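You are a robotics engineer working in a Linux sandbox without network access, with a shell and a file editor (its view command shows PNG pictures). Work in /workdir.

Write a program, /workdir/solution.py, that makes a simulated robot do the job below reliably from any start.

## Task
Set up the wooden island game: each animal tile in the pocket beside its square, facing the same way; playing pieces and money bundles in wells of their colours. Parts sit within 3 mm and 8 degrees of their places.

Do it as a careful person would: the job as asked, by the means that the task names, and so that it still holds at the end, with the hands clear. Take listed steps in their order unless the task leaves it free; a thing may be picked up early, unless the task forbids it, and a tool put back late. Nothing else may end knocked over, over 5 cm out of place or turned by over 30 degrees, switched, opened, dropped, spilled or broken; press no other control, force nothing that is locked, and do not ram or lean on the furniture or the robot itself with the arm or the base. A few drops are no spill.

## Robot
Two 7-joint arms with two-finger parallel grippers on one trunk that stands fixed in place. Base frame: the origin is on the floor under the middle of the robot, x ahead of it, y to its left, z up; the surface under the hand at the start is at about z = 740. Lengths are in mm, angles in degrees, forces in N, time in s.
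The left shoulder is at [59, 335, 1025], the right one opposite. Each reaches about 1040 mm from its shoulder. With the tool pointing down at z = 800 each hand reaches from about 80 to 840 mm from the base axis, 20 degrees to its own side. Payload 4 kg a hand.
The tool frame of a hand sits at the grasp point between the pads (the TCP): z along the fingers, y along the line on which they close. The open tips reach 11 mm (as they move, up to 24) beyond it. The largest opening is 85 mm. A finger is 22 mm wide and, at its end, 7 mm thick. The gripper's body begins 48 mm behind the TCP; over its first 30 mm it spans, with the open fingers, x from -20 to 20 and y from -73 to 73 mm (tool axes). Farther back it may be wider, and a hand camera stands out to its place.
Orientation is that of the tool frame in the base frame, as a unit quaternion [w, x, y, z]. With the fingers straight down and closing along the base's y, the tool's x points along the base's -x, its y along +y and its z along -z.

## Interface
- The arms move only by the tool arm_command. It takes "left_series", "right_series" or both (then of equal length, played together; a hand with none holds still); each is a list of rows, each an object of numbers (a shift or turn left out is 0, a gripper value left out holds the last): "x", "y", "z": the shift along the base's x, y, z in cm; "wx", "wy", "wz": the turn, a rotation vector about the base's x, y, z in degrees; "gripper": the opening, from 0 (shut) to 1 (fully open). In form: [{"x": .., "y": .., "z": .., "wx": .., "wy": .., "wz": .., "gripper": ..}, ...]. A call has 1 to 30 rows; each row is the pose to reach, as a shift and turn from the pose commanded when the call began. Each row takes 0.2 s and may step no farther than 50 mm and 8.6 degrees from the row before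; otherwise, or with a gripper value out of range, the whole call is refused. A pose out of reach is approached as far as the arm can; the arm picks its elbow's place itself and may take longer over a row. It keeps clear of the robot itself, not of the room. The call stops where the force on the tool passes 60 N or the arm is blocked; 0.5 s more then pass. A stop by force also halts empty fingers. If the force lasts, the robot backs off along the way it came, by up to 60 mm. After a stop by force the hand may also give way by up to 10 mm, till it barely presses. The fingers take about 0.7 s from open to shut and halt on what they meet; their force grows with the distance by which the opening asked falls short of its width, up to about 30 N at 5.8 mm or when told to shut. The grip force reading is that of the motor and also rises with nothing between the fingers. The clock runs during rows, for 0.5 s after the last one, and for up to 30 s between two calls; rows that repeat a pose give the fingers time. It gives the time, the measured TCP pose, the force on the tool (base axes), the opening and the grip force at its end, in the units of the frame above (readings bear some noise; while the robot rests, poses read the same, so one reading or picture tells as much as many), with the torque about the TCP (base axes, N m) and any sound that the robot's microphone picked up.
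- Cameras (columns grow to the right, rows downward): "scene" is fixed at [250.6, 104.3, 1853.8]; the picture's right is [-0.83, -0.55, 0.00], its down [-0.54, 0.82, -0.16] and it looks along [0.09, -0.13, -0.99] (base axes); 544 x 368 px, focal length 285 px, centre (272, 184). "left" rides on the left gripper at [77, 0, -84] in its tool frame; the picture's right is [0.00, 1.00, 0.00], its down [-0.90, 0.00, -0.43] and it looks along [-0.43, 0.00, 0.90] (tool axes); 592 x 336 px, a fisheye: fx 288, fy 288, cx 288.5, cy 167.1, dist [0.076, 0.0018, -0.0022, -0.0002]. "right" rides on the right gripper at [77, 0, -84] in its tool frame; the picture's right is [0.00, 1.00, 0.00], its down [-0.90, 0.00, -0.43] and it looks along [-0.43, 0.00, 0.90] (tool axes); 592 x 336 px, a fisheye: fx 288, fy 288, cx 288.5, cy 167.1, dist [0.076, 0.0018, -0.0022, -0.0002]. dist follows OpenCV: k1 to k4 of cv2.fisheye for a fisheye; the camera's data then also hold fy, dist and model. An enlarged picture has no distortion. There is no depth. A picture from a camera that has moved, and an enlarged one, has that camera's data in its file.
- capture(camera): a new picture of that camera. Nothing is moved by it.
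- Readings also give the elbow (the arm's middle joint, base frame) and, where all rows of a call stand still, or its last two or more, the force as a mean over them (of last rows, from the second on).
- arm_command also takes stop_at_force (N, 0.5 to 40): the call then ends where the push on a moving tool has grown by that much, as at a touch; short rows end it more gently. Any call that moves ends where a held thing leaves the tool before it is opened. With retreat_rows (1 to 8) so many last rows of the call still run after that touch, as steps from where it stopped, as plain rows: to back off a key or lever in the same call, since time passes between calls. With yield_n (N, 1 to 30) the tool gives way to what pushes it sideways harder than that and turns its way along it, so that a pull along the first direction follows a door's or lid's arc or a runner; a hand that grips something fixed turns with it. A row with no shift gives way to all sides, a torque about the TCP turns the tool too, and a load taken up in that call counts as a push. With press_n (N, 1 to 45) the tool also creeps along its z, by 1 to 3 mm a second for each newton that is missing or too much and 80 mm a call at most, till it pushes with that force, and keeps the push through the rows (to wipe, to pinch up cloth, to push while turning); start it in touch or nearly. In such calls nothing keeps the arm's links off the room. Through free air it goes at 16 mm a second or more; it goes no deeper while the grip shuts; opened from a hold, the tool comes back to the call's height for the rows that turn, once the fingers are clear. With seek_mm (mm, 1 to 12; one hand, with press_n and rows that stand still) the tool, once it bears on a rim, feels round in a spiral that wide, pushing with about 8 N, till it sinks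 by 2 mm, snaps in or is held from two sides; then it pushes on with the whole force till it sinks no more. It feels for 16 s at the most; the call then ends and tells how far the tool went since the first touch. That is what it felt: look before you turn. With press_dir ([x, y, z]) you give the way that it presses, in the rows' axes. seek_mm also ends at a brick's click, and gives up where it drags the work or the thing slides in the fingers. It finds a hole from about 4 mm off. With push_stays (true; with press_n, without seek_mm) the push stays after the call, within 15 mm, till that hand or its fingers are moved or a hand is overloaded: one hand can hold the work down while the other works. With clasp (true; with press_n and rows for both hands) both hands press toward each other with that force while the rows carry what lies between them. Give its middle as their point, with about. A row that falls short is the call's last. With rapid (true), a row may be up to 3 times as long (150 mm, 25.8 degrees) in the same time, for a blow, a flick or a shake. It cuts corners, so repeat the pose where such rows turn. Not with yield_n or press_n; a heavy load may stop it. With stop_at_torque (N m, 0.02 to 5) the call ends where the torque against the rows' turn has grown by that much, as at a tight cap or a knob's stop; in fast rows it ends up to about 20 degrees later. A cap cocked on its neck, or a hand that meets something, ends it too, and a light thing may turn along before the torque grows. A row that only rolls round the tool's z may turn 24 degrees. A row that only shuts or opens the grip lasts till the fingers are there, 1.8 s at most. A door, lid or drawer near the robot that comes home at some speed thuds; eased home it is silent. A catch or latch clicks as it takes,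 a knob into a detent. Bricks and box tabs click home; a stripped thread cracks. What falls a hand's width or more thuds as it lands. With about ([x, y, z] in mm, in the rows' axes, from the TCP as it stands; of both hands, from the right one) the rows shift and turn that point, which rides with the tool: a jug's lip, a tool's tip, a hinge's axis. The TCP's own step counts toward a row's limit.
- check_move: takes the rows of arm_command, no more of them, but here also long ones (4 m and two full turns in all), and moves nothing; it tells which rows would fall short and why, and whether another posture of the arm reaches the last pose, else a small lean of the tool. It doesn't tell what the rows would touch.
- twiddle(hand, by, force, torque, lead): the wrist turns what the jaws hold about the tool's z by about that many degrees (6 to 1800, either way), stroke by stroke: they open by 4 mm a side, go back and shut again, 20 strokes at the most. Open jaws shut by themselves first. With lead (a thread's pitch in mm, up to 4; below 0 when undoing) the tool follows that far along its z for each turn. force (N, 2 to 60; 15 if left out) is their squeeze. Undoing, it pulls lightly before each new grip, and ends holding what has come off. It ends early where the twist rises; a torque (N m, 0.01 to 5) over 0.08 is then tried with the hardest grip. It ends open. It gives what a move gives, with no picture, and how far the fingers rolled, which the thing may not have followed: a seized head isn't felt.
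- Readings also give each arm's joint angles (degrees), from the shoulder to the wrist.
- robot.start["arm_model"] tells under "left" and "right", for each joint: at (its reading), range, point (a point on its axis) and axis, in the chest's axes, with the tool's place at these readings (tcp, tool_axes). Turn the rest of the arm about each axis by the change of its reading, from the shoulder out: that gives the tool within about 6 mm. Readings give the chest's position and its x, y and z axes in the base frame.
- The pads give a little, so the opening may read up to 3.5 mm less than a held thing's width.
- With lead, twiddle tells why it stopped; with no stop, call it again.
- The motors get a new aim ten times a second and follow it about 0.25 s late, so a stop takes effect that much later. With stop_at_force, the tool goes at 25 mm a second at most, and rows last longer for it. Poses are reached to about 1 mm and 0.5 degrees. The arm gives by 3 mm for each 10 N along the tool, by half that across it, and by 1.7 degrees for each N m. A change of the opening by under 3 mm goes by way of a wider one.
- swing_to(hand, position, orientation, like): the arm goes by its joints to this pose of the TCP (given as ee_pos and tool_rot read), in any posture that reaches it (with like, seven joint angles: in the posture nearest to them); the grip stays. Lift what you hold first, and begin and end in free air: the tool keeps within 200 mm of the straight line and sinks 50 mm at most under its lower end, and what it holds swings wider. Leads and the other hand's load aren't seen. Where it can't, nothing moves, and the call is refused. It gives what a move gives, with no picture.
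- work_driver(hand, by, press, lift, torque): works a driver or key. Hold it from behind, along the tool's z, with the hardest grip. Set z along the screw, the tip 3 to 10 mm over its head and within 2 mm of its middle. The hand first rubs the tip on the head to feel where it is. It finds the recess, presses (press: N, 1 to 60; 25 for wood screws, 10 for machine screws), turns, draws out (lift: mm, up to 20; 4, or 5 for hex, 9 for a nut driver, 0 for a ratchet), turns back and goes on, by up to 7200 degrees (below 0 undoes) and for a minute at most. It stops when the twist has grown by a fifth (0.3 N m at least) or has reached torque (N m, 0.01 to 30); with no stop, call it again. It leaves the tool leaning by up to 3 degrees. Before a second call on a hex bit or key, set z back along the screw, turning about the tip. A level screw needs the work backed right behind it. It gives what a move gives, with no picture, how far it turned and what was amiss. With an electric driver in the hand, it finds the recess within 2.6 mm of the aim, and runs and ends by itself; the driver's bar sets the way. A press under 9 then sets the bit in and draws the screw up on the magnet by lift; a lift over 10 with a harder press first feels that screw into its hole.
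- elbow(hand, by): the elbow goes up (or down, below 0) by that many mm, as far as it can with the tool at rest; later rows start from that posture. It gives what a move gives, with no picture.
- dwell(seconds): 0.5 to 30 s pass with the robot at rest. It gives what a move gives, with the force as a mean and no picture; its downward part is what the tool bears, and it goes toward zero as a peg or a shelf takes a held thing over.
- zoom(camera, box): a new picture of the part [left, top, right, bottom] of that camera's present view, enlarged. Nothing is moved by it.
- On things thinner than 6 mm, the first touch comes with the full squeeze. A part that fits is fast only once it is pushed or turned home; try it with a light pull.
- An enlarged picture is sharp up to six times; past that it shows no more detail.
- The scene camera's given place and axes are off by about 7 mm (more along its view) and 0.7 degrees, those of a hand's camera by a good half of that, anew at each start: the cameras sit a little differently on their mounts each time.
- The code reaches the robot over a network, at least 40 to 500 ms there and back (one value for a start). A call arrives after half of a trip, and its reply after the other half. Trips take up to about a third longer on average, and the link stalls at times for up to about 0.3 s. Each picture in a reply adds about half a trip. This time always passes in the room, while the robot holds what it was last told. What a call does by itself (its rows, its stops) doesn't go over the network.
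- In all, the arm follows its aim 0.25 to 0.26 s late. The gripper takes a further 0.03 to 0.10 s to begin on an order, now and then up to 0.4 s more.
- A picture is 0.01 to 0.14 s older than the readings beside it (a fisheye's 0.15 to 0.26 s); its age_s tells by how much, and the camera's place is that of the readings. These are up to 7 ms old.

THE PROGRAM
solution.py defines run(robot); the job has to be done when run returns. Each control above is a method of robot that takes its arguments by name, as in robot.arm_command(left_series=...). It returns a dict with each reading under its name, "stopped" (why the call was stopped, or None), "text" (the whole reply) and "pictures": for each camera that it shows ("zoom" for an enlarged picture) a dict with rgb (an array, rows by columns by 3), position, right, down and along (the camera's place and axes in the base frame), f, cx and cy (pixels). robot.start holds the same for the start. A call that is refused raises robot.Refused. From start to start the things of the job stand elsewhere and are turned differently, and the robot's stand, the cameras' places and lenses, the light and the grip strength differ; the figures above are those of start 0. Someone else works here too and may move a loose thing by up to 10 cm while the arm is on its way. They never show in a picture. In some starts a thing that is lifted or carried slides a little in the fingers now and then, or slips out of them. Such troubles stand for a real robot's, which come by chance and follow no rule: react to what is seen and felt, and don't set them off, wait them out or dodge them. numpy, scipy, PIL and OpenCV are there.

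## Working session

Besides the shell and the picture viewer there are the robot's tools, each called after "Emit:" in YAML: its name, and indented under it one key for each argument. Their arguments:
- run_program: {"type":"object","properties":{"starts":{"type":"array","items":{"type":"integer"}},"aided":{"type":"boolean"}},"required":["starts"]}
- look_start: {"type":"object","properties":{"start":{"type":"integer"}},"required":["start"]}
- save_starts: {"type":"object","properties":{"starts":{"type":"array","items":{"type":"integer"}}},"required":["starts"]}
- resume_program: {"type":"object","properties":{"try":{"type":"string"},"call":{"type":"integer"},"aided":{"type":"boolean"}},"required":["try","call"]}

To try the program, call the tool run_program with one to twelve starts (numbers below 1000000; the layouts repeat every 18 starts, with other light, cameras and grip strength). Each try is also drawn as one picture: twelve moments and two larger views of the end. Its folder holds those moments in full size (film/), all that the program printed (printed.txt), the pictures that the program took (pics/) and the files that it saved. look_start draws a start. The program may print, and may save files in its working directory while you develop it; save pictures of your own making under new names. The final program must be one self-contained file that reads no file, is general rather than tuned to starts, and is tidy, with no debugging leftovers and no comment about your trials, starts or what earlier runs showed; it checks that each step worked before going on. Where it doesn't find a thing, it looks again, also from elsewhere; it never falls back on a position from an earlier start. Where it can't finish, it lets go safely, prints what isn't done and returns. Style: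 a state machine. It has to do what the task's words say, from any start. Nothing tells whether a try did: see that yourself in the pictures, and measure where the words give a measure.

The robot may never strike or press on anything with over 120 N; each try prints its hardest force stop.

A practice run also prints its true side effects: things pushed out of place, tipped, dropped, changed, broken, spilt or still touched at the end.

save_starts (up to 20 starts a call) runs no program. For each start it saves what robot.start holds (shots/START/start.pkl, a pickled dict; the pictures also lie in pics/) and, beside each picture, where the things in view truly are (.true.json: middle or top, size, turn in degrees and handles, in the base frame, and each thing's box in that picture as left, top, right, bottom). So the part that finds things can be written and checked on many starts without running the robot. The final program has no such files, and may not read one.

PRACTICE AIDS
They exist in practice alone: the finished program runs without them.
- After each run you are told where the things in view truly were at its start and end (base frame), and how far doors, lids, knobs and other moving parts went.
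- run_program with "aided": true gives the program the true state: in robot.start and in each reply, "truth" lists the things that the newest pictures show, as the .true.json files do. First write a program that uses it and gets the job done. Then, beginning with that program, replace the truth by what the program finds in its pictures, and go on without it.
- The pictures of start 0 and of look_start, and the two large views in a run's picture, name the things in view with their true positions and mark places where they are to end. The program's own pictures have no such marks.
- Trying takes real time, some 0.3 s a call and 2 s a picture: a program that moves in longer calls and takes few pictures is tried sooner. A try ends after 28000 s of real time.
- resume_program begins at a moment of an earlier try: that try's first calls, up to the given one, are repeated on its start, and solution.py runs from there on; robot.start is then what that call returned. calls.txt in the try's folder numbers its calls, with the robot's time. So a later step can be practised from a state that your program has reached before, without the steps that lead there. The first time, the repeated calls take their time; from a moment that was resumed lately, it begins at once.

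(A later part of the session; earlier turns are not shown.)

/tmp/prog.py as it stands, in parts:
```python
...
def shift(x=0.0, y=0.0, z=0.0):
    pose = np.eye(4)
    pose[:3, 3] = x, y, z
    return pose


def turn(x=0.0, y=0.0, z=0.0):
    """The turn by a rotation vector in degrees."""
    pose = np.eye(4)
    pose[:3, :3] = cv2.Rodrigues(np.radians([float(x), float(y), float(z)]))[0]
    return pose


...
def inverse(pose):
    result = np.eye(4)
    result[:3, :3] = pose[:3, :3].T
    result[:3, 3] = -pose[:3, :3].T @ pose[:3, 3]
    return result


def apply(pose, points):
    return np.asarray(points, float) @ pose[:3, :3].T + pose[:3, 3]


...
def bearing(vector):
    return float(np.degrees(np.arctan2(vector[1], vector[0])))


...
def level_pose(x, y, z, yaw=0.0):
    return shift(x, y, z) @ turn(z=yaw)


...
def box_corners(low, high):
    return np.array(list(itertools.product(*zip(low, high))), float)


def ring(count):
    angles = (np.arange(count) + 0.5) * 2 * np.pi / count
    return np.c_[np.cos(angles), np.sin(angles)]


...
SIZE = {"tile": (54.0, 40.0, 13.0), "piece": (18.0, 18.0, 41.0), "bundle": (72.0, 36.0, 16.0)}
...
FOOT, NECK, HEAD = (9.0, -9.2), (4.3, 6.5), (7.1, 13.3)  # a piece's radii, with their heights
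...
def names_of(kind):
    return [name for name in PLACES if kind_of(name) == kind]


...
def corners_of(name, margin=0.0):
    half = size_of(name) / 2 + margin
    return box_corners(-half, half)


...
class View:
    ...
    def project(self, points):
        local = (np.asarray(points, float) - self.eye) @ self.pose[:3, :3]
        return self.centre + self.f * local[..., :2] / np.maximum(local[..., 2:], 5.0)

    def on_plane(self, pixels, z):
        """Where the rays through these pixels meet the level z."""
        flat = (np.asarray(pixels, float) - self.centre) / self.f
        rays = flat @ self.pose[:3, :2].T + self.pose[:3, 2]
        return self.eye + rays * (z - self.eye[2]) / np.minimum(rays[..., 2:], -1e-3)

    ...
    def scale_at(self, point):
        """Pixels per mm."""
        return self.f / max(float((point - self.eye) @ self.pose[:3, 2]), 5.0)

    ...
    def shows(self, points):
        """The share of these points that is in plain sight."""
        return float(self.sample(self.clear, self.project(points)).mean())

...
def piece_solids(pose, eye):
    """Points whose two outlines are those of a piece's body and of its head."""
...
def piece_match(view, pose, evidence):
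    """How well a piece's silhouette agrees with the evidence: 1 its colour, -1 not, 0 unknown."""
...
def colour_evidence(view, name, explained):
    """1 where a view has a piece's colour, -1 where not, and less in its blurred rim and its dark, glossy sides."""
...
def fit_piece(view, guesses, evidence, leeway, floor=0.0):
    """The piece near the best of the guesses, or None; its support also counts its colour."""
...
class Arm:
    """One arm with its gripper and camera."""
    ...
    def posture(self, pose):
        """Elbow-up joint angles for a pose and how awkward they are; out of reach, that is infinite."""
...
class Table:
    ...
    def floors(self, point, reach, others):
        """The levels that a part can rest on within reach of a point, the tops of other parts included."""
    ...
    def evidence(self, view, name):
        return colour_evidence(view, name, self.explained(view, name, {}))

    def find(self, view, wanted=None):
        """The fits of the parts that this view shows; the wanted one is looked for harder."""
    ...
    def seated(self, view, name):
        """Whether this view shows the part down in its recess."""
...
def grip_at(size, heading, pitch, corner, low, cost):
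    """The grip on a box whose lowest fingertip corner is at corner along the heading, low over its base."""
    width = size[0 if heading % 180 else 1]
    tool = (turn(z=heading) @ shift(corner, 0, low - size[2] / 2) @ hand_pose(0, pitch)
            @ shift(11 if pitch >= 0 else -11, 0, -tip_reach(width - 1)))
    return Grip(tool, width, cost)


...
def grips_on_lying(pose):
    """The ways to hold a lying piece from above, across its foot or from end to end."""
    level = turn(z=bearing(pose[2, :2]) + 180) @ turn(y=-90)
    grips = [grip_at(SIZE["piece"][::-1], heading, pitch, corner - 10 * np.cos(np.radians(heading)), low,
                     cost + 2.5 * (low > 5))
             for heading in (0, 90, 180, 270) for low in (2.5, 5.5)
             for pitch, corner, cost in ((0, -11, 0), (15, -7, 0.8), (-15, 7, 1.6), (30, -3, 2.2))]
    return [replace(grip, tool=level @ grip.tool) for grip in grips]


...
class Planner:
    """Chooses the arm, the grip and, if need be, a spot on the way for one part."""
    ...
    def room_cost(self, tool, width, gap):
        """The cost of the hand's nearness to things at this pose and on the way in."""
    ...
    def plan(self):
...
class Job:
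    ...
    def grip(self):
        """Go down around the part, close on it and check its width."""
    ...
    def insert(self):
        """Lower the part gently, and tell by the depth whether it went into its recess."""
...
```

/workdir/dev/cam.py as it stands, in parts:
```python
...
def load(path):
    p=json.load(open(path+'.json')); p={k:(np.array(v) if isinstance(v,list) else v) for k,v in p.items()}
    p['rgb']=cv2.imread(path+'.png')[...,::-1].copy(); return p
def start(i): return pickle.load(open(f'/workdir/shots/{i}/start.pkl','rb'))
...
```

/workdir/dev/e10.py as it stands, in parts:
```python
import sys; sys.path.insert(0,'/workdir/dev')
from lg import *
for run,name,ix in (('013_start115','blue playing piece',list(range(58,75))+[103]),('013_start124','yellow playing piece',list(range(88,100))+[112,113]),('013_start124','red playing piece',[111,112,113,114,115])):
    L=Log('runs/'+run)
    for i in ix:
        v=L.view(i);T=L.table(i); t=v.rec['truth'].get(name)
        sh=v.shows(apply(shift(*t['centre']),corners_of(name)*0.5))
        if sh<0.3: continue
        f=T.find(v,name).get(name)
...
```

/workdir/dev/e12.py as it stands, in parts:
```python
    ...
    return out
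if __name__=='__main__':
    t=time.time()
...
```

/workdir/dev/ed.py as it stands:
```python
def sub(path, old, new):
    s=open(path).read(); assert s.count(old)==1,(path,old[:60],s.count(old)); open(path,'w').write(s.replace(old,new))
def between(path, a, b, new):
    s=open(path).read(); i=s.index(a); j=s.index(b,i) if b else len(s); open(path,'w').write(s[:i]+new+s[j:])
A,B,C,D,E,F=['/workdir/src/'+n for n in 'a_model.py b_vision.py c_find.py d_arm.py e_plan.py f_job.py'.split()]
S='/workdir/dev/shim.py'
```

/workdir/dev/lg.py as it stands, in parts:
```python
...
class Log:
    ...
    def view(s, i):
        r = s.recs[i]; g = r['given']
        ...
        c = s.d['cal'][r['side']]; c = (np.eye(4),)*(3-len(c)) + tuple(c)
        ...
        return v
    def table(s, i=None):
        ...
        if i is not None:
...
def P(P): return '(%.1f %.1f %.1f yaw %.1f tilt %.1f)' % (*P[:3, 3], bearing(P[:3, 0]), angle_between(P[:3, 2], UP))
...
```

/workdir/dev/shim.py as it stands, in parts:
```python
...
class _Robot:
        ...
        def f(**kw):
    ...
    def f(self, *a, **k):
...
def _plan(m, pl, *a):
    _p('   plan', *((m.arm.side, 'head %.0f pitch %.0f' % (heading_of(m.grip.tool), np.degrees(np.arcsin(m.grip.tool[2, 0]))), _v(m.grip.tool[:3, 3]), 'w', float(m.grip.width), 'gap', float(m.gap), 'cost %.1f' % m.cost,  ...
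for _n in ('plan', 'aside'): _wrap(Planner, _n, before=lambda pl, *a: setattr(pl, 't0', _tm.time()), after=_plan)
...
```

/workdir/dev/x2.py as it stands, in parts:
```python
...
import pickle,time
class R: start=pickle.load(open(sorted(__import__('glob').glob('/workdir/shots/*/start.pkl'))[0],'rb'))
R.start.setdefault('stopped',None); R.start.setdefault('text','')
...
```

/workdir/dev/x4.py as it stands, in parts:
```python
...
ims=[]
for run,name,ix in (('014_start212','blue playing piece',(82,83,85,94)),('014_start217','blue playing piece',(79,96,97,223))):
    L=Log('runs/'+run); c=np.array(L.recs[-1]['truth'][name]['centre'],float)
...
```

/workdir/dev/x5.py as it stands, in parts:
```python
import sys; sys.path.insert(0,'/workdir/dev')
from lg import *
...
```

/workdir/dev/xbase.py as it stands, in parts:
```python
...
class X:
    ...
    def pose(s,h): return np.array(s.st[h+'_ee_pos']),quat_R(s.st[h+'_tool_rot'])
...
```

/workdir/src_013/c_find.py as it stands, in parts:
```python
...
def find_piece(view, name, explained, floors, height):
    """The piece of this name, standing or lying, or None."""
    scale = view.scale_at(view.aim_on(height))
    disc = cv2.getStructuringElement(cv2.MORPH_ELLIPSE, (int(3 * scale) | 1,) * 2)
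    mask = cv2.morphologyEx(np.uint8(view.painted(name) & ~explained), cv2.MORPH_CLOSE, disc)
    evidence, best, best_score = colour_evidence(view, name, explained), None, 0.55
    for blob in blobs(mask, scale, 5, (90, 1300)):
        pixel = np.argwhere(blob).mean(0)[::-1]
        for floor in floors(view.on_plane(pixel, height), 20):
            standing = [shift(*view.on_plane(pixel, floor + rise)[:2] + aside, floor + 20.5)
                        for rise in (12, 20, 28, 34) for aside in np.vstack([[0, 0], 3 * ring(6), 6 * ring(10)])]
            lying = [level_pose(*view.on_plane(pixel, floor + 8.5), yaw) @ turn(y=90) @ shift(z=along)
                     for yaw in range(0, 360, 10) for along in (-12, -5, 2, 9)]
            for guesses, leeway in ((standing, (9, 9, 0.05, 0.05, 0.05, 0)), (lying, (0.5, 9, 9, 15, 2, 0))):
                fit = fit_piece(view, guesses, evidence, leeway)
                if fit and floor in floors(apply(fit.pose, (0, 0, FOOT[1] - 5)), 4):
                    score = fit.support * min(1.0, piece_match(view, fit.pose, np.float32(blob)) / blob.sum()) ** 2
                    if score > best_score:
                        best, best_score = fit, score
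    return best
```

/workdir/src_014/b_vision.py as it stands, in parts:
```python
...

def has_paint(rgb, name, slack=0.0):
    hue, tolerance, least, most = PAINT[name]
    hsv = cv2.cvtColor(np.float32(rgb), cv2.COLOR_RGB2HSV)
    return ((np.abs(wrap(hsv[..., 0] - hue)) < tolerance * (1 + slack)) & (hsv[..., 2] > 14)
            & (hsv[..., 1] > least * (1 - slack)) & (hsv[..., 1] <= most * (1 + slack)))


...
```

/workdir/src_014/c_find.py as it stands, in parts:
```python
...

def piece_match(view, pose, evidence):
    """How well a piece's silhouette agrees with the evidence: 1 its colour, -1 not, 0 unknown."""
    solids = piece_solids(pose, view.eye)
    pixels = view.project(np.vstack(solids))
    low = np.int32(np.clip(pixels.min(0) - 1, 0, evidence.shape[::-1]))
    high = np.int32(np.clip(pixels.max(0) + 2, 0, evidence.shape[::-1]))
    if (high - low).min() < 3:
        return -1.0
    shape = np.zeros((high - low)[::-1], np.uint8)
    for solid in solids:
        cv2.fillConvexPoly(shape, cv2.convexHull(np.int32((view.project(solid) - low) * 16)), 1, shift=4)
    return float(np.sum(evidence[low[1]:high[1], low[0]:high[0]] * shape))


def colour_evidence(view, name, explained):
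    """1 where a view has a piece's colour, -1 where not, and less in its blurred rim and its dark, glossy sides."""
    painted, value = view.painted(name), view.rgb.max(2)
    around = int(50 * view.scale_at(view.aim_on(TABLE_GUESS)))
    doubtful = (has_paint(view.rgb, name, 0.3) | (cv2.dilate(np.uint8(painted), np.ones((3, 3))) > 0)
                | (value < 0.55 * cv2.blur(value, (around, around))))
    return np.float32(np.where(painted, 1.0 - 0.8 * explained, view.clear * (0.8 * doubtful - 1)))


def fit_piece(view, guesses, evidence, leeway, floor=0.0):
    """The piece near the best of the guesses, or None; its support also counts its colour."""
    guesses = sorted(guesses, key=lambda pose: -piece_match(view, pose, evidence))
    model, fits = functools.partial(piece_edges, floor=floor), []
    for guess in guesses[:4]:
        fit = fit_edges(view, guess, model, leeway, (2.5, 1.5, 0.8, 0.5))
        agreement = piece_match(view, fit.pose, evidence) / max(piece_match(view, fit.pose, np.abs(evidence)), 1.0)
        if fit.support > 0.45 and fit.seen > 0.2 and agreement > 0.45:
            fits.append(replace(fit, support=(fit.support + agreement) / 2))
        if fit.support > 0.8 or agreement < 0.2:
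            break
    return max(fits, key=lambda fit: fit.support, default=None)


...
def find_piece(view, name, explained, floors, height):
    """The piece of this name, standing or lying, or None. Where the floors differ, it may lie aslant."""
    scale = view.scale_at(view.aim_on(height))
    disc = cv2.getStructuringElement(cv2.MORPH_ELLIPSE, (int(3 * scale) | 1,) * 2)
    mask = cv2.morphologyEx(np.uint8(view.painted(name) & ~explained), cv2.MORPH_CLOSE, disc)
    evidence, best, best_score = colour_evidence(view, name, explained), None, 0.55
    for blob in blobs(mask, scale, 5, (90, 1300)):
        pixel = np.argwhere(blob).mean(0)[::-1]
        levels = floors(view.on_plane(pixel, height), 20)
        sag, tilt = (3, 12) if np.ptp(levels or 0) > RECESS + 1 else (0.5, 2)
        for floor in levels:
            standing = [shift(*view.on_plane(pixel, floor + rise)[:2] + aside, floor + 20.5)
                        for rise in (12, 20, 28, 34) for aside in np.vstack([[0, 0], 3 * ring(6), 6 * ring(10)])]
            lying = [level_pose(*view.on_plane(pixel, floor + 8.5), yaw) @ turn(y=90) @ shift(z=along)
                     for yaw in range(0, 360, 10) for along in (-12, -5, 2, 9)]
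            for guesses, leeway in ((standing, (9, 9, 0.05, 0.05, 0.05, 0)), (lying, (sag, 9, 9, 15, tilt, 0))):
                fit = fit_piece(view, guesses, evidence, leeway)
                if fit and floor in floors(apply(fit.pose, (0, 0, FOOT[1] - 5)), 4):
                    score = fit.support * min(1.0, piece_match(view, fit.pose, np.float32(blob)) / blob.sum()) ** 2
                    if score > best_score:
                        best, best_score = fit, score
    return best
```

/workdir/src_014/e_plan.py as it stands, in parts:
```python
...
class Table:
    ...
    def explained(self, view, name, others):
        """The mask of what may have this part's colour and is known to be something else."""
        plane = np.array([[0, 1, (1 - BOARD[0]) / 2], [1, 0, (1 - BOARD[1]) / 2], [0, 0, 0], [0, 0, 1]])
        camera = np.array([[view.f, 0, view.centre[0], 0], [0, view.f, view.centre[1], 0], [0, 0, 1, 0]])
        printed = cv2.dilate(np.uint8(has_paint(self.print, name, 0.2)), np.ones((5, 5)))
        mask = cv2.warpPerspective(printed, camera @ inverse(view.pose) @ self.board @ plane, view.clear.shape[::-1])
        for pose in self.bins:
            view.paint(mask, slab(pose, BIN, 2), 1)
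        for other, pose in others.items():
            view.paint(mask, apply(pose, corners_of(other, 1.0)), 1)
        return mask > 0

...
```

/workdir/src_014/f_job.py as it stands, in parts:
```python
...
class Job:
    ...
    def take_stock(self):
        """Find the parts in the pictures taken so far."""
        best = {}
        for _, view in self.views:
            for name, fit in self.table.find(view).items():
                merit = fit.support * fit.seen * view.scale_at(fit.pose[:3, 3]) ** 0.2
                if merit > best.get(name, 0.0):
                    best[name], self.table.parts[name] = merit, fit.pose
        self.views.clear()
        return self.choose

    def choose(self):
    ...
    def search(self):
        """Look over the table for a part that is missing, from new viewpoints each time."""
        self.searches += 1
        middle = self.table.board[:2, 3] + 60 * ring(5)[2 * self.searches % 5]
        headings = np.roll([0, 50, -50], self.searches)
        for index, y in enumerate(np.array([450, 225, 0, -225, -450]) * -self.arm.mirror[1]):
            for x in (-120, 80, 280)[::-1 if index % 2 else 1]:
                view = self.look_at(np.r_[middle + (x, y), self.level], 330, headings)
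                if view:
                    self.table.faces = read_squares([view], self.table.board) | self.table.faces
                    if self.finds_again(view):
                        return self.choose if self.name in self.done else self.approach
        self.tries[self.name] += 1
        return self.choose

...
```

View /workdir/pics/s1.png

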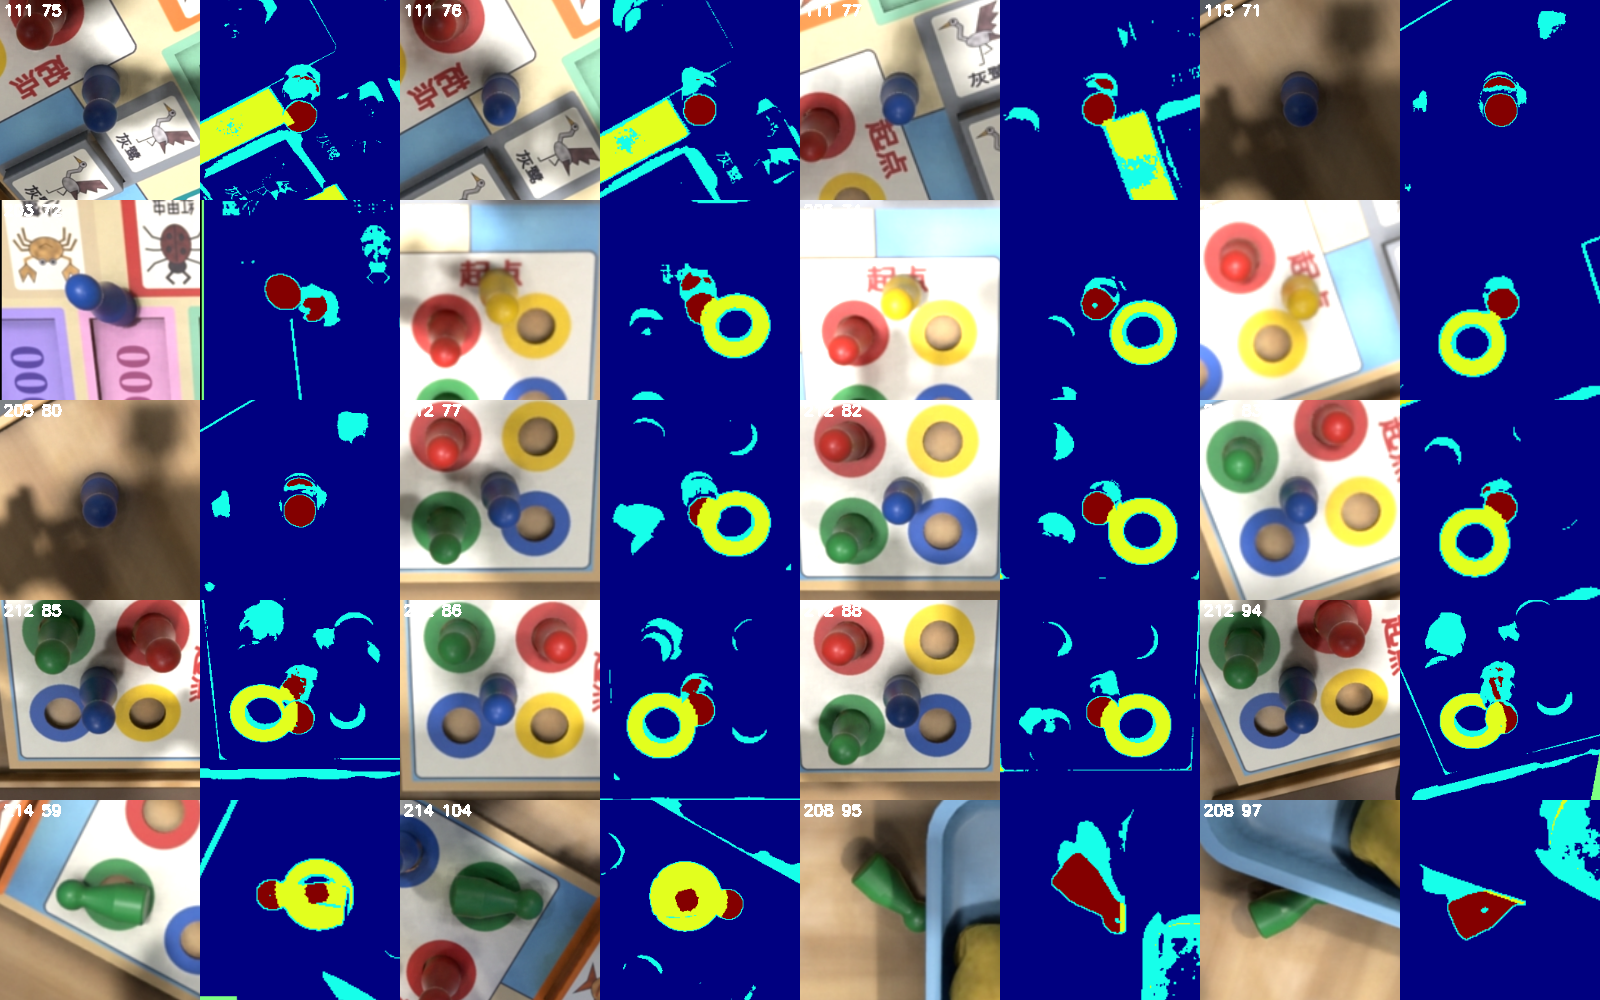

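```bash
cd /workdir && PYTHONPATH=dev python3 - <<'EOF'
from ed import *
between(C, 'def piece_match(view, pose, evidence):', 'def colour_evidence(', '''def piece_match(view, pose, evidence):
    """The sum of the evidence (1 its colour, -1 not, 0 unknown) within a piece's silhouette, and of its weight.

    The glossy body of a standing piece mirrors what is around it, so it counts less against the piece.
    """
    solids = piece_solids(pose, view.eye)
    pixels = view.project(np.vstack(solids))
    low = np.int32(np.clip(pixels.min(0) - 1, 0, evidence.shape[::-1]))
    high = np.int32(np.clip(pixels.max(0) + 2, 0, evidence.shape[::-1]))
    if (high - low).min() < 3:
        return -1.0, 1.0
    weight = np.zeros((high - low)[::-1], np.float32)
    for solid, value in zip(solids, (0.3 if pose[2, 2] > 0.7 else 1.0, 1.0)):
        cv2.fillConvexPoly(weight, cv2.convexHull(np.int32((view.project(solid) - low) * 16)), value, shift=4)
    window = evidence[low[1]:high[1], low[0]:high[0]]
    window = window * np.where(window > 0, weight > 0, weight)
    return float(window.sum()), max(float(np.abs(window).sum()), 1.0)


''')
sub(C, '''-piece_match(view, pose, evidence))''', '''-piece_match(view, pose, evidence)[0])''')
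sub(C, '''        agreement = piece_match(view, fit.pose, evidence) / max(piece_match(view, fit.pose, np.abs(evidence)), 1.0)
''', '''        agreement = np.divide(*piece_match(view, fit.pose, evidence))
''')
sub(C, '''piece_match(view, fit.pose, np.float32(blob)) / blob.sum()) ** 2''', '''piece_match(view, fit.pose, np.float32(blob))[0] / blob.sum()) ** 2''')
sub(E, '''        printed = cv2.dilate(np.uint8(has_paint(self.print, name, 0.2)), np.ones((5, 5)))
        mask = cv2.warpPerspective(printed, camera @ inverse(view.pose) @ self.board @ plane, view.clear.shape[::-1])
''', '''        printed = cv2.dilate(has_paint(self.print, name, 0.2) * (saturation(self.print) + 0.1), np.ones((5, 5)))
        printed = cv2.warpPerspective(printed, camera @ inverse(view.pose) @ self.board @ plane, view.clear.shape[::-1])
        mask = np.uint8(saturation(view.rgb) < printed)
''')
sub(B, '''def has_paint(rgb, name, slack=0.0):''', '''def saturation(rgb):
    return cv2.cvtColor(np.float32(rgb), cv2.COLOR_RGB2HSV)[..., 1]


def has_paint(rgb, name, slack=0.0):''')
sub(F, '''                        return self.choose if self.name in self.done else self.approach
''', '''                        return self.choose
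''')
EOF
grep -n "piece_match" src/*.py | cut -c1-120; timeout 570 python3 dev/e12.py
```

```text
src/c_find.py:189:def piece_match(view, pose, evidence):
src/c_find.py:219:    guesses = sorted(guesses, key=lambda pose: -piece_match(view, pose, evidence)[0])
src/c_find.py:223:        agreement = np.divide(*piece_match(view, fit.pose, evidence))
src/c_find.py:268:                    score = fit.support * min(1.0, piece_match(view, fit.pose, np.float32(blob))[0] / 
blue playing piece off {'hit': 26, 'none': 1}
blue playing piece on board {'hit': 52, 'none': 39, 'miss': 1}
green playing piece off {'hit': 42, 'none': 12, 'miss': 5}
green playing piece on board {'hit': 10, 'miss': 1}
yellow playing piece off {'hit': 35, 'none': 1}
yellow playing piece on board {'none': 31, 'hit': 52}
red playing piece off {'hit': 45, 'none': 1, 'near': 2}
red playing piece on board {'hit': 28, 'none': 1}
013_start111 red lying n65
014_start115 red lying n66
014_start208 green lying m95 m97 m98 m100 m102
014_start212 blue standing m77
014_start214 green lying m105
147.441752910614
```

```bash
cd /workdir && python3 - <<'EOF'
import pickle
for r in pickle.load(open('/tmp/e12.pkl','rb')):
    if r[0]=='near': print(r)
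EOF
cat > dev/e13.py <<'EOF'
"""false finds of pieces and false/true seats, over whole logs"""
import sys; sys.path.insert(0,'/workdir/dev')
from lg import *
import multiprocessing as mp, time, collections, glob
cv2.setNumThreads(1)
def one(run):
    L=Log('runs/'+run); out=[]
    n=next(i for i,r in enumerate(L.recs) if r['board'] is not None)
    for i,r in enumerate(L.recs):
        if r['held'] is not None: continue
        v=L.view(i); T=L.table(max(i,n))
        if i<n: T.parts={}
        truth=L.recs[n]['truth'] if i<n else r['truth']
        if i>=n:
            for name in names_of('piece'):
                seat=T.seat(name)
                if name in truth and v.shows(apply(seat,corners_of(name)))>0.99 and (i%2 or name not in r['done']):
                    e=np.array(truth[name]['centre'])-seat[:3,3]; there=np.linalg.norm(e)<2.8
                    s=L.table(i).seated(v,name)
                    out.append(('seat ok',) if s and there else ('empty ok',) if not s and not there else ('SEAT FALSE' if s else 'seat missed',run,i,name,round(v.scale_at(seat[:3,3]),1),e.round()))
        if i>=n and v.f>500 and i%4: continue
        if i>=n and i%2: continue
        old=prog.find_bundle; prog.find_bundle=lambda *a,**k:None
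        wanted=names_of('piece')[i//2%4] if i>=n else None
        found=T.find(v,wanted); prog.find_bundle=old
        for name in names_of('piece'):
            if name not in truth or name in r['done']: continue
            c=np.array(truth[name]['centre'],float); f=found.get(name)
            vis=v.shows(c+box_corners((-10,-10,-15),(10,10,20)))>0.99
            if f:
                e=f.pose[:3,3]-c; lying=truth[name].get('tilt',0)>45
                res='hit' if np.hypot(*e[:2])<7 and (abs(f.pose[2,2])<.7)==lying else 'near' if np.hypot(*e[:2])<25 else 'false'
            else: res='miss' if vis else 'none'
            out.append((res,) if res in('hit','none') else (res,run,i,name,name==wanted,round(v.scale_at(c),1),f and round(f.support,2),f and apply(inverse(T.board),f.pose[:3,3]).round()))
    return out
if __name__=='__main__':
    t=time.time()
    with mp.Pool(2) as p: res=sum(p.map(one,sys.argv[1:],1),[])
    print(collections.Counter(r[0] for r in res))
    for r in sorted(r for r in res if len(r)>1): print(*r)
    print(time.time()-t)
EOF
timeout 575 python3 dev/e13.py 012_start1 012_start8 012_start12 012_start16 014_start200 014_start205 | cut -c1-130 | head -70
```

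```text
('near', '013_start111', 65, 'red playing piece', True, False, 1.9, np.float64(0.71), array([-12.1,  -0.1,  12.5]))
('near', '014_start115', 66, 'red playing piece', True, False, 1.8, np.float64(0.86), array([ -1.1,  -4.6, -10. ]))
Counter({'none': 536, 'hit': 107, 'seat ok': 81, 'empty ok': 58, 'seat missed': 4, 'miss': 3, 'near': 1})
miss 012_start12 56 red playing piece False 3.5 None None
miss 012_start16 60 yellow playing piece True 3.6 None None
miss 014_start205 68 red playing piece False 3.4 None None
near 012_start1 11 red playing piece False 1.2 0.79 [268.  19.  -7.]
seat missed 012_start8 85 red playing piece 2.5 [-0.  0. -1.]
seat missed 014_start200 105 blue playing piece 2.2 [-0.  1. -0.]
seat missed 014_start205 75 red playing piece 1.5 [-1.  0.  0.]
seat missed 014_start205 111 red playing piece 2.4 [-0.  0.  0.]
290.8703238964081
```

```bash
cd /workdir && cat > dev/x6.py <<'EOF'
import sys; sys.path.insert(0,'/workdir/dev')
from lg import *
import pickle,time
class R: start=pickle.load(open(sorted(__import__('glob').glob('/workdir/shots/*/start.pkl'))[0],'rb'))
R.start.setdefault('stopped',None); R.start.setdefault('text','')
name='green playing piece'
L=Log('runs/014_start208'); v=L.view(99); T=L.table(99); pose=T.parts[name]=T.find(v,name)[name].pose
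print(P(pose),[P(b) for b in T.bins], apply(pose,[[0,0,-20],[0,0,20]]))
arms=[Arm(R,'right'),Arm(R,'left')]; pl=Planner(T,arms,name,[])
level = turn(z=bearing(pose[2, :2]) + 180) @ turn(y=-90)
for heading in (0,180):
  for pitch,corner in ((0,-11),(15,-7),(30,-3),(45,0),(60,2),(-15,7),(-30,3),(-45,0)):
    for back in (10,14,17):
        g=grip_at(SIZE["piece"][::-1], heading, pitch, corner - back * np.cos(np.radians(heading)), 2.5,0); g=replace(g,tool=level@g.tool); tool=pose@g.tool
        print(heading,pitch,back,[pl.room_cost(tool,18,gap) for gap in (31,25)],[round(a.posture(tool)[1],1) for a in arms])
EOF
python3 dev/x6.py
```

```text
(750.0 -413.2 748.5 yaw 45.5 tilt 90.2) ['(647.3 476.5 788.0 yaw 0.0 tilt 0.0)', '(647.3 -537.5 788.0 yaw 0.0 tilt 0.0)'] [[ 763.42 -398.33  748.56]
 [ 736.62 -428.02  748.44]]
0 0 10 [inf, inf] [1.9, inf]
0 0 14 [inf, inf] [2.0, inf]
0 0 17 [inf, inf] [2.2, inf]
0 15 10 [inf, inf] [inf, inf]
0 15 14 [inf, inf] [inf, inf]
0 15 17 [inf, inf] [inf, inf]
0 30 10 [inf, inf] [inf, inf]
0 30 14 [inf, inf] [inf, inf]
0 30 17 [inf, inf] [inf, inf]
0 45 10 [inf, inf] [inf, inf]
0 45 14 [inf, inf] [inf, inf]
0 45 17 [inf, inf] [inf, inf]
0 60 10 [inf, inf] [inf, inf]
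0 60 14 [inf, inf] [inf, inf]
0 60 17 [inf, inf] [inf, inf]
0 -15 10 [inf, inf] [0.4, inf]
0 -15 14 [inf, inf] [0.4, inf]
0 -15 17 [inf, inf] [0.4, inf]
0 -30 10 [inf, inf] [0.0, inf]
0 -30 14 [inf, inf] [0.0, inf]
0 -30 17 [inf, inf] [0.0, inf]
0 -45 10 [inf, inf] [0.0, inf]
0 -45 14 [inf, inf] [0.0, inf]
0 -45 17 [inf, inf] [0.0, inf]
180 0 10 [inf, inf] [0.8, inf]
180 0 14 [inf, inf] [1.0, inf]
180 0 17 [inf, inf] [1.1, inf]
180 15 10 [inf, inf] [0.0, inf]
180 15 14 [inf, inf] [0.0, inf]
180 15 17 [inf, inf] [0.0, inf]
180 30 10 [inf, inf] [0.0, inf]
180 30 14 [inf, inf] [0.0, inf]
180 30 17 [inf, inf] [0.0, inf]
180 45 10 [inf, inf] [0.0, inf]
180 45 14 [inf, inf] [0.0, inf]
180 45 17 [inf, inf] [0.0, inf]
180 60 10 [inf, inf] [0.8, inf]
180 60 14 [inf, inf] [0.8, inf]
180 60 17 [inf, inf] [0.8, inf]
180 -15 10 [inf, inf] [inf, inf]
180 -15 14 [inf, inf] [inf, inf]
180 -15 17 [inf, inf] [inf, inf]
180 -30 10 [inf, inf] [inf, inf]
180 -30 14 [inf, inf] [inf, inf]
180 -30 17 [inf, inf] [inf, inf]
180 -45 10 [inf, inf] [inf, inf]
180 -45 14 [inf, inf] [inf, inf]
180 -45 17 [inf, inf] [inf, inf]
```

```bash
cd /workdir && cat > dev/x2.py <<'EOF'
import sys; sys.path.insert(0,'/workdir/dev')
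from lg import *
import pickle,time
class R: start=pickle.load(open(sorted(__import__('glob').glob('/workdir/shots/*/start.pkl'))[0],'rb'))
R.start.setdefault('stopped',None); R.start.setdefault('text','')
for run,name,i in (('014_start217','blue playing piece',79),('014_start217','blue playing piece',96),('014_start217','blue playing piece',223),('014_start212','blue playing piece',82),('014_start212','blue playing piece',94),('014_start212','yellow playing piece',200),('014_start214','green playing piece',59)):
    L=Log('runs/'+run); v=L.view(i); T=L.table(i); T.parts[name]=T.find(v,name)[name].pose
    arms=[Arm(R,'right'),Arm(R,'left')]; t=time.time()
    m=Planner(T,arms,name,[]).plan()
    print(run,name,P(T.parts[name]), m and (m.arm.side,'pitch %.0f'%np.degrees(np.arcsin(m.grip.tool[2,0])),float(m.grip.width),float(m.gap),round(m.cost,1),m.final,P(m.goal),P(T.parts[name]@m.grip.tool)),'%.1fs'%(time.time()-t))
EOF
python3 dev/x2.py; PYTHONPATH=dev python3 - <<'EOF'
from ed import *
sub(E,'''                     cost + 2.5 * (low > 5))
             for heading in (0, 90, 180, 270) for low in (2.5, 5.5)
''','''                     cost + more)
             for heading in (0, 90, 180, 270) for low, more in ((2.5, 0.0), (5.5, 2.5), (10.2, 6.0))
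''')
EOF
echo; python3 dev/x2.py
```

```text
014_start217 blue playing piece (635.0 48.9 762.6 yaw -2.9 tilt 97.1) None 0.5s
014_start217 blue playing piece (635.0 47.3 764.6 yaw 173.8 tilt 73.2) None 0.2s
014_start217 blue playing piece (633.8 47.2 764.4 yaw -2.1 tilt 90.8) ('left', 'pitch 0', 41.0, 54.0, 4.3, False, '(410.0 -200.0 757.8 yaw 86.7 tilt 90.0)', '(633.8 52.0 783.0 yaw -93.8 tilt 150.0)') 0.3s
014_start212 blue playing piece (352.1 -146.4 776.1 yaw 0.0 tilt 0.0) ('right', 'pitch 0', 18.0, 31.0, 3.0, True, '(333.9 -165.1 772.1 yaw 0.1 tilt 0.0)', '(352.1 -146.4 784.0 yaw 90.0 tilt 180.0)') 0.2s
014_start212 blue playing piece (352.3 -146.8 776.1 yaw 0.0 tilt 0.0) ('right', 'pitch 0', 18.0, 31.0, 1.5, True, '(333.6 -165.1 772.1 yaw 0.1 tilt 0.0)', '(352.3 -146.8 784.0 yaw 90.0 tilt 180.0)') 0.3s
014_start212 yellow playing piece (441.1 -126.3 776.1 yaw 0.0 tilt 0.0) ('right', 'pitch 0', 18.0, 31.0, 1.7, True, '(377.6 -164.9 772.1 yaw 0.1 tilt 0.0)', '(441.1 -126.3 784.0 yaw 120.0 tilt 180.0)') 0.4s
014_start214 green playing piece (279.8 -14.8 763.1 yaw 110.0 tilt 89.3) ('right', 'pitch 65', 18.0, 31.0, 4.0, False, '(635.0 -200.0 759.2 yaw 0.0 tilt 0.0)', '(279.5 -13.9 782.1 yaw 111.1 tilt 155.7)') 1.8s

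014_start217 blue playing piece (635.0 48.9 762.6 yaw -2.9 tilt 97.1) ('right', 'pitch -0', 41.0, 54.0, 9.1, False, '(410.0 -200.0 757.8 yaw -91.9 tilt 90.0)', '(631.7 46.7 788.3 yaw 90.0 tilt 163.4)') 0.3s
014_start217 blue playing piece (635.0 47.3 764.6 yaw 173.8 tilt 73.2) None 0.2s
014_start217 blue playing piece (633.8 47.2 764.4 yaw -2.1 tilt 90.8) ('left', 'pitch 0', 41.0, 54.0, 4.3, False, '(410.0 -200.0 757.8 yaw 86.7 tilt 90.0)', '(633.8 52.0 783.0 yaw -93.8 tilt 150.0)') 0.3s
014_start212 blue playing piece (352.1 -146.4 776.1 yaw 0.0 tilt 0.0) ('right', 'pitch 0', 18.0, 31.0, 3.0, True, '(333.9 -165.1 772.1 yaw 0.1 tilt 0.0)', '(352.1 -146.4 784.0 yaw 90.0 tilt 180.0)') 0.2s
014_start212 blue playing piece (352.3 -146.8 776.1 yaw 0.0 tilt 0.0) ('right', 'pitch 0', 18.0, 31.0, 1.5, True, '(333.6 -165.1 772.1 yaw 0.1 tilt 0.0)', '(352.3 -146.8 784.0 yaw 90.0 tilt 180.0)') 0.2s
014_start212 yellow playing piece (441.1 -126.3 776.1 yaw 0.0 tilt 0.0) ('right', 'pitch 0', 18.0, 31.0, 1.7, True, '(377.6 -164.9 772.1 yaw 0.1 tilt 0.0)', '(441.1 -126.3 784.0 yaw 120.0 tilt 180.0)') 0.4s
014_start214 green playing piece (279.8 -14.8 763.1 yaw 110.0 tilt 89.3) ('right', 'pitch 65', 18.0, 31.0, 4.0, False, '(635.0 -200.0 759.2 yaw 0.0 tilt 0.0)', '(279.5 -13.9 782.1 yaw 111.1 tilt 155.7)') 1.6s
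```

```bash
cd /workdir && PYTHONPATH=dev python3 - <<'EOF'
from ed import *
between(C, '''        levels = floors(view.on_plane(pixel, height), 20)''', None, '''        for floor in floors(view.on_plane(pixel, height), 20):
            standing = [shift(*view.on_plane(pixel, floor + rise)[:2] + aside, floor + 20.5)
                        for rise in (12, 20, 28, 34) for aside in np.vstack([[0, 0], 3 * ring(6), 6 * ring(10)])]
            lying = [level_pose(*view.on_plane(pixel, floor + 8.5), yaw) @ turn(y=90) @ shift(z=along)
                     for yaw in range(0, 360, 10) for along in (-12, -5, 2, 9)]
            for guesses, leeway in ((standing, (9, 9, 0.05, 0.05, 0.05, 0)), (lying, (0.5, 9, 9, 15, 2, 0))):
                fit = fit_piece(view, guesses, evidence, leeway)
                if fit and floor in floors(apply(fit.pose, (0, 0, FOOT[1] - 5)), 4):
                    if floor not in floors(apply(fit.pose, (0, 0, HEAD[1])), 2):
                        fit = fit_piece(view, [fit.pose], evidence, (2, 9, 9, 15, 10, 0)) or fit
                    score = fit.support * min(1.0, piece_match(view, fit.pose, np.float32(blob))[0] / blob.sum()) ** 2
                    if score > best_score:
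                        best, best_score = fit, score
    return best

''')
sub(C,'Where the floors differ, it may lie aslant.','With its head over another floor it may lie aslant.')
EOF
python3 dev/x2.py | cut -c1-170; python3 dev/e10.py | cut -c1-170 | tail -11; timeout 400 python3 dev/e12.py
```

```text
014_start217 blue playing piece (634.3 48.1 764.1 yaw -18.7 tilt 90.1) ('left', 'pitch 0', 41.0, 54.0, 4.5, False, '(410.0 -200.0 757.8 yaw -88.5 tilt 90.0)', '(634.1 52.
014_start217 blue playing piece (634.9 47.2 764.0 yaw -5.1 tilt 92.9) ('left', 'pitch 0', 41.0, 54.0, 5.8, False, '(410.0 -200.0 757.8 yaw -94.3 tilt 90.0)', '(634.3 52.1
014_start217 blue playing piece (633.7 47.1 764.3 yaw -2.7 tilt 90.5) ('left', 'pitch 0', 41.0, 54.0, 4.3, False, '(410.0 -200.0 757.8 yaw 87.1 tilt 90.0)', '(633.8 51.9 
014_start212 blue playing piece (352.1 -146.4 776.1 yaw 0.0 tilt 0.0) ('right', 'pitch 0', 18.0, 31.0, 3.0, True, '(333.9 -165.1 772.1 yaw 0.1 tilt 0.0)', '(352.1 -146.4 
014_start212 blue playing piece (352.3 -146.8 776.1 yaw 0.0 tilt 0.0) ('right', 'pitch 0', 18.0, 31.0, 1.5, True, '(333.6 -165.1 772.1 yaw 0.1 tilt 0.0)', '(352.3 -146.8 
014_start212 yellow playing piece (441.1 -126.3 776.1 yaw 0.0 tilt 0.0) ('right', 'pitch 0', 18.0, 31.0, 1.7, True, '(377.6 -164.9 772.1 yaw 0.1 tilt 0.0)', '(441.1 -126.
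014_start214 green playing piece (279.8 -14.8 763.1 yaw 110.0 tilt 89.3) ('right', 'pitch 65', 18.0, 31.0, 4.0, False, '(635.0 -200.0 759.2 yaw 0.0 tilt 0.0)', '(279.5 -1
013_start124 88 yellow playing piece shows 1.0 scale 1.9 [421. -61. 773.] ('(420.8 -60.9 772.4 yaw 140.7 tilt 90.8)', '0.74', array([-0.2 ,  0.06, -0.61]))
013_start124 89 yellow playing piece shows 1.0 scale 1.7 [421. -61. 773.] ('(421.6 -61.5 772.3 yaw -36.3 tilt 88.2)', '0.88', array([ 0.56, -0.51, -0.74]))
013_start124 91 yellow playing piece shows 1.0 scale 2.2 [421. -61. 773.] ('(420.9 -61.3 772.4 yaw 83.1 tilt 90.5)', '0.72', array([-0.11, -0.27, -0.6 ]))
013_start124 92 yellow playing piece shows 1.0 scale 1.6 [421. -61. 773.] ('(421.2 -61.5 772.4 yaw -171.9 tilt 90.1)', '0.75', array([ 0.19, -0.51, -0.59]))
013_start124 93 yellow playing piece shows 0.8 scale 3.0 [421. -61. 773.] ('(422.8 -62.3 772.5 yaw -60.0 tilt 89.5)', '0.77', array([ 1.83, -1.34, -0.54]))
013_start124 112 yellow playing piece shows 1.0 scale 1.7 [421. -61. 773.] ('(422.4 -60.8 772.4 yaw -39.2 tilt 88.4)', '0.90', array([ 1.38,  0.24, -0.63]))
013_start124 113 yellow playing piece shows 1.0 scale 1.7 [421. -61. 773.] ('(421.9 -60.7 772.3 yaw -39.1 tilt 88.8)', '0.86', array([ 0.92,  0.32, -0.66]))
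013_start124 112 red playing piece shows 1.0 scale 1.9 [528.  21. 771.] ('(529.4 20.2 771.2 yaw -81.1 tilt 99.3)', '0.70', array([ 1.35, -0.84,  0.24]))
013_start124 113 red playing piece shows 1.0 scale 1.9 [528.  21. 771.] ('(528.6 21.2 770.9 yaw 94.8 tilt 74.7)', '0.64', array([ 0.57,  0.16, -0.12]))
013_start124 114 red playing piece shows 1.0 scale 2.0 [528.  21. 771.] ('(528.8 21.0 771.0 yaw 95.0 tilt 73.4)', '0.64', array([ 0.78, -0.02, -0.02]))
013_start124 115 red playing piece shows 1.0 scale 2.0 [528.  21. 771.] ('(528.8 20.9 770.8 yaw 95.5 tilt 74.0)', '0.77', array([ 0.78, -0.06, -0.18]))
blue playing piece off {'hit': 26, 'none': 1}
blue playing piece on board {'hit': 52, 'none': 39, 'miss': 1}
green playing piece off {'hit': 44, 'none': 12, 'miss': 3}
green playing piece on board {'hit': 10, 'miss': 1}
yellow playing piece off {'hit': 35, 'none': 1}
yellow playing piece on board {'none': 31, 'hit': 52}
red playing piece off {'hit': 44, 'none': 1, 'near': 3}
red playing piece on board {'hit': 28, 'none': 1}
013_start111 red lying n65
014_start115 red lying n66 n67
014_start208 green lying m97 m98 m102
014_start212 blue standing m77
014_start214 green lying m105
150.05825781822205
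```

```bash
cd /workdir && PYTHONPATH=dev python3 - <<'EOF'
from ed import *
sub(C, '''                    if floor not in floors(apply(fit.pose, (0, 0, HEAD[1])), 2):
                        fit = fit_piece(view, [fit.pose], evidence, (2, 9, 9, 15, 10, 0)) or fit
''', '''                    for step in set(np.subtract(floors(apply(fit.pose, (0, 0, HEAD[1])), 2), floor)) - {0.0}:
                        aslant = fit.pose @ shift(z=-14) @ turn(y=-bearing((HEAD[1] + 14, step))) @ shift(z=14)
                        other = guesses is lying and fit_piece(view, [aslant], evidence, leeway)
                        fit = other if other and other.support > fit.support else fit
''')
EOF
python3 dev/x2.py | cut -c1-170 | head -3; python3 dev/e10.py | cut -c1-170 | tail -5; python3 dev/x5.py 014_start115:red:66,67 013_start111:red:65 | grep -v "^      "; grep -n -A28 "DROP red" runs/014_start115/printed.txt | cut -c1-150 | grep -v "rows\|swing"
```

```text
014_start217 blue playing piece (634.3 48.1 764.1 yaw -18.7 tilt 90.1) ('left', 'pitch 0', 41.0, 54.0, 4.5, False, '(410.0 -200.0 757.8 yaw -88.5 tilt 90.0)', '(634.1 52.
014_start217 blue playing piece (634.9 47.2 764.0 yaw -5.1 tilt 92.9) ('left', 'pitch 0', 41.0, 54.0, 5.8, False, '(410.0 -200.0 757.8 yaw -94.3 tilt 90.0)', '(634.3 52.1
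014_start217 blue playing piece (633.7 47.1 764.3 yaw -2.7 tilt 90.5) ('left', 'pitch 0', 41.0, 54.0, 4.3, False, '(410.0 -200.0 757.8 yaw 87.1 tilt 90.0)', '(633.8 51.9 
013_start124 113 yellow playing piece shows 1.0 scale 1.7 [421. -61. 773.] ('(421.9 -60.7 772.3 yaw -39.1 tilt 88.8)', '0.86', array([ 0.92,  0.32, -0.66]))
013_start124 112 red playing piece shows 1.0 scale 1.9 [528.  21. 771.] ('(529.7 19.8 772.5 yaw 37.1 tilt 89.9)', '0.64', array([ 1.72, -1.19,  1.48]))
013_start124 113 red playing piece shows 1.0 scale 1.9 [528.  21. 771.] ('(528.0 21.2 767.6 yaw -83.0 tilt 108.9)', '0.70', array([-0.01,  0.19, -3.45]))
013_start124 114 red playing piece shows 1.0 scale 2.0 [528.  21. 771.] ('(528.2 21.0 767.6 yaw -82.7 tilt 109.3)', '0.73', array([ 0.23,  0.04, -3.39]))
013_start124 115 red playing piece shows 1.0 scale 2.0 [528.  21. 771.] ('(528.2 21.0 767.5 yaw -83.5 tilt 108.8)', '0.80', array([ 0.2 , -0.02, -3.48]))
014_start115 66 red playing piece [ 400. -225.  757.]
643: 941.5 DROP red playing piece [385.9 -174.3 799.5]
646- 948.3 RECOVER red playing piece try 1 #393 real 1722
651- 963.0    view 66 right f 431 j [16.9 12.8 -22.1 125.0 20.7 35.3 -54.2]
652- 963.0    boardfit (413.5 20.2 755.7 yaw -0.1 tilt 0.0) 1.00 1.00 501
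653- 963.0    NOT SEATED red playing piece err [-71.8 104.4 15.5]
654- 963.0    found grey heron tile (413.2 -164.4 759.4 yaw 89.6 tilt 1.5) 0.98 1.00 err [0.2 0.6 1.4]
655- 963.0    found green playing piece (285.1 -120.2 776.5 yaw 0.0 tilt 0.0) 0.63 1.00 err [1.1 -0.2 4.5]
656- 963.0    found red playing piece (398.9 -229.6 747.0 yaw 64.9 tilt 100.8) 0.86 1.00 err [-1.1 -4.6 -10.0]
657- 963.0 APPROACH red playing piece try 2 #399 real 1745
658- 963.0    plan NONE 0.3s
659- 963.0 FIND_AGAIN red playing piece try 4 #399 real 1745
661- 971.7    view 67 right f 426 j [4.1 14.0 -19.1 128.5 19.5 28.4 -38.5]
662- 971.7    found grey heron tile (413.3 -164.8 759.3 yaw 89.6 tilt 0.1) 0.98 1.00 err [0.3 0.2 1.3]
663- 971.7    found red playing piece (399.0 -225.6 752.5 yaw 74.3 tilt 100.7) 0.84 1.00 err [-1.0 -0.6 -4.5]
664- 971.7 APPROACH yellow playing piece try 1 #402 real 1762
665- 971.7    plan left head -60 pitch 0 [0.0 0.0 7.9] w 18.0 gap 31.0 cost 2.0 final 1.3s
670- 988.0    view 68 left f 483 j [7.6 54.6 -20.9 64.5 19.1 64.1 31.4]
671- 988.0    found yellow playing piece (644.4 149.5 760.5 yaw 0.0 tilt 0.0) 0.90 1.00 err [0.4 -0.5 0.5]Traceback (most recent call last):
  File "/workdir/dev/x5.py", line 20, in <module>
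    print(run,i,name,c); f=T.find(v,name).get(name); print('  ->',f and P(f.pose)); prog.names_of=_names
                           ~~~~~~^^^^^^^^
  File "/tmp/prog.py", line 1279, in find
    fit = find_piece(view, name, explained, floors, height)
  File "/tmp/prog.py", line 939, in find_piece
    other = guesses is lying and fit_piece(view, [aslant], evidence, leeway)
                                 ~~~~~~~~~^^^^^^^^^^^^^^^^^^^^^^^^^^^^^^^^^^
  File "/tmp/prog.py", line 893, in fit_piece
    fit = fit_edges(view, guess, model, leeway, (2.5, 1.5, 0.8, 0.5))
  File "/workdir/dev/x5.py", line 9, in fe
    if np.linalg.norm(f.pose[:3,3]-c)<8 and (abs(f.pose[2,2])<.7)==(t['tilt']>45): print('     ',(f.pose[:3,3]-c).round(1),'sup %.2f seen %.2f agree %.2f'%(f.support,f.seen,m/max(a,1)))
                                                                                                                                                                               ~~~^^^^^
TypeError: '>' not supported between instances of 'int' and 'tuple'
```

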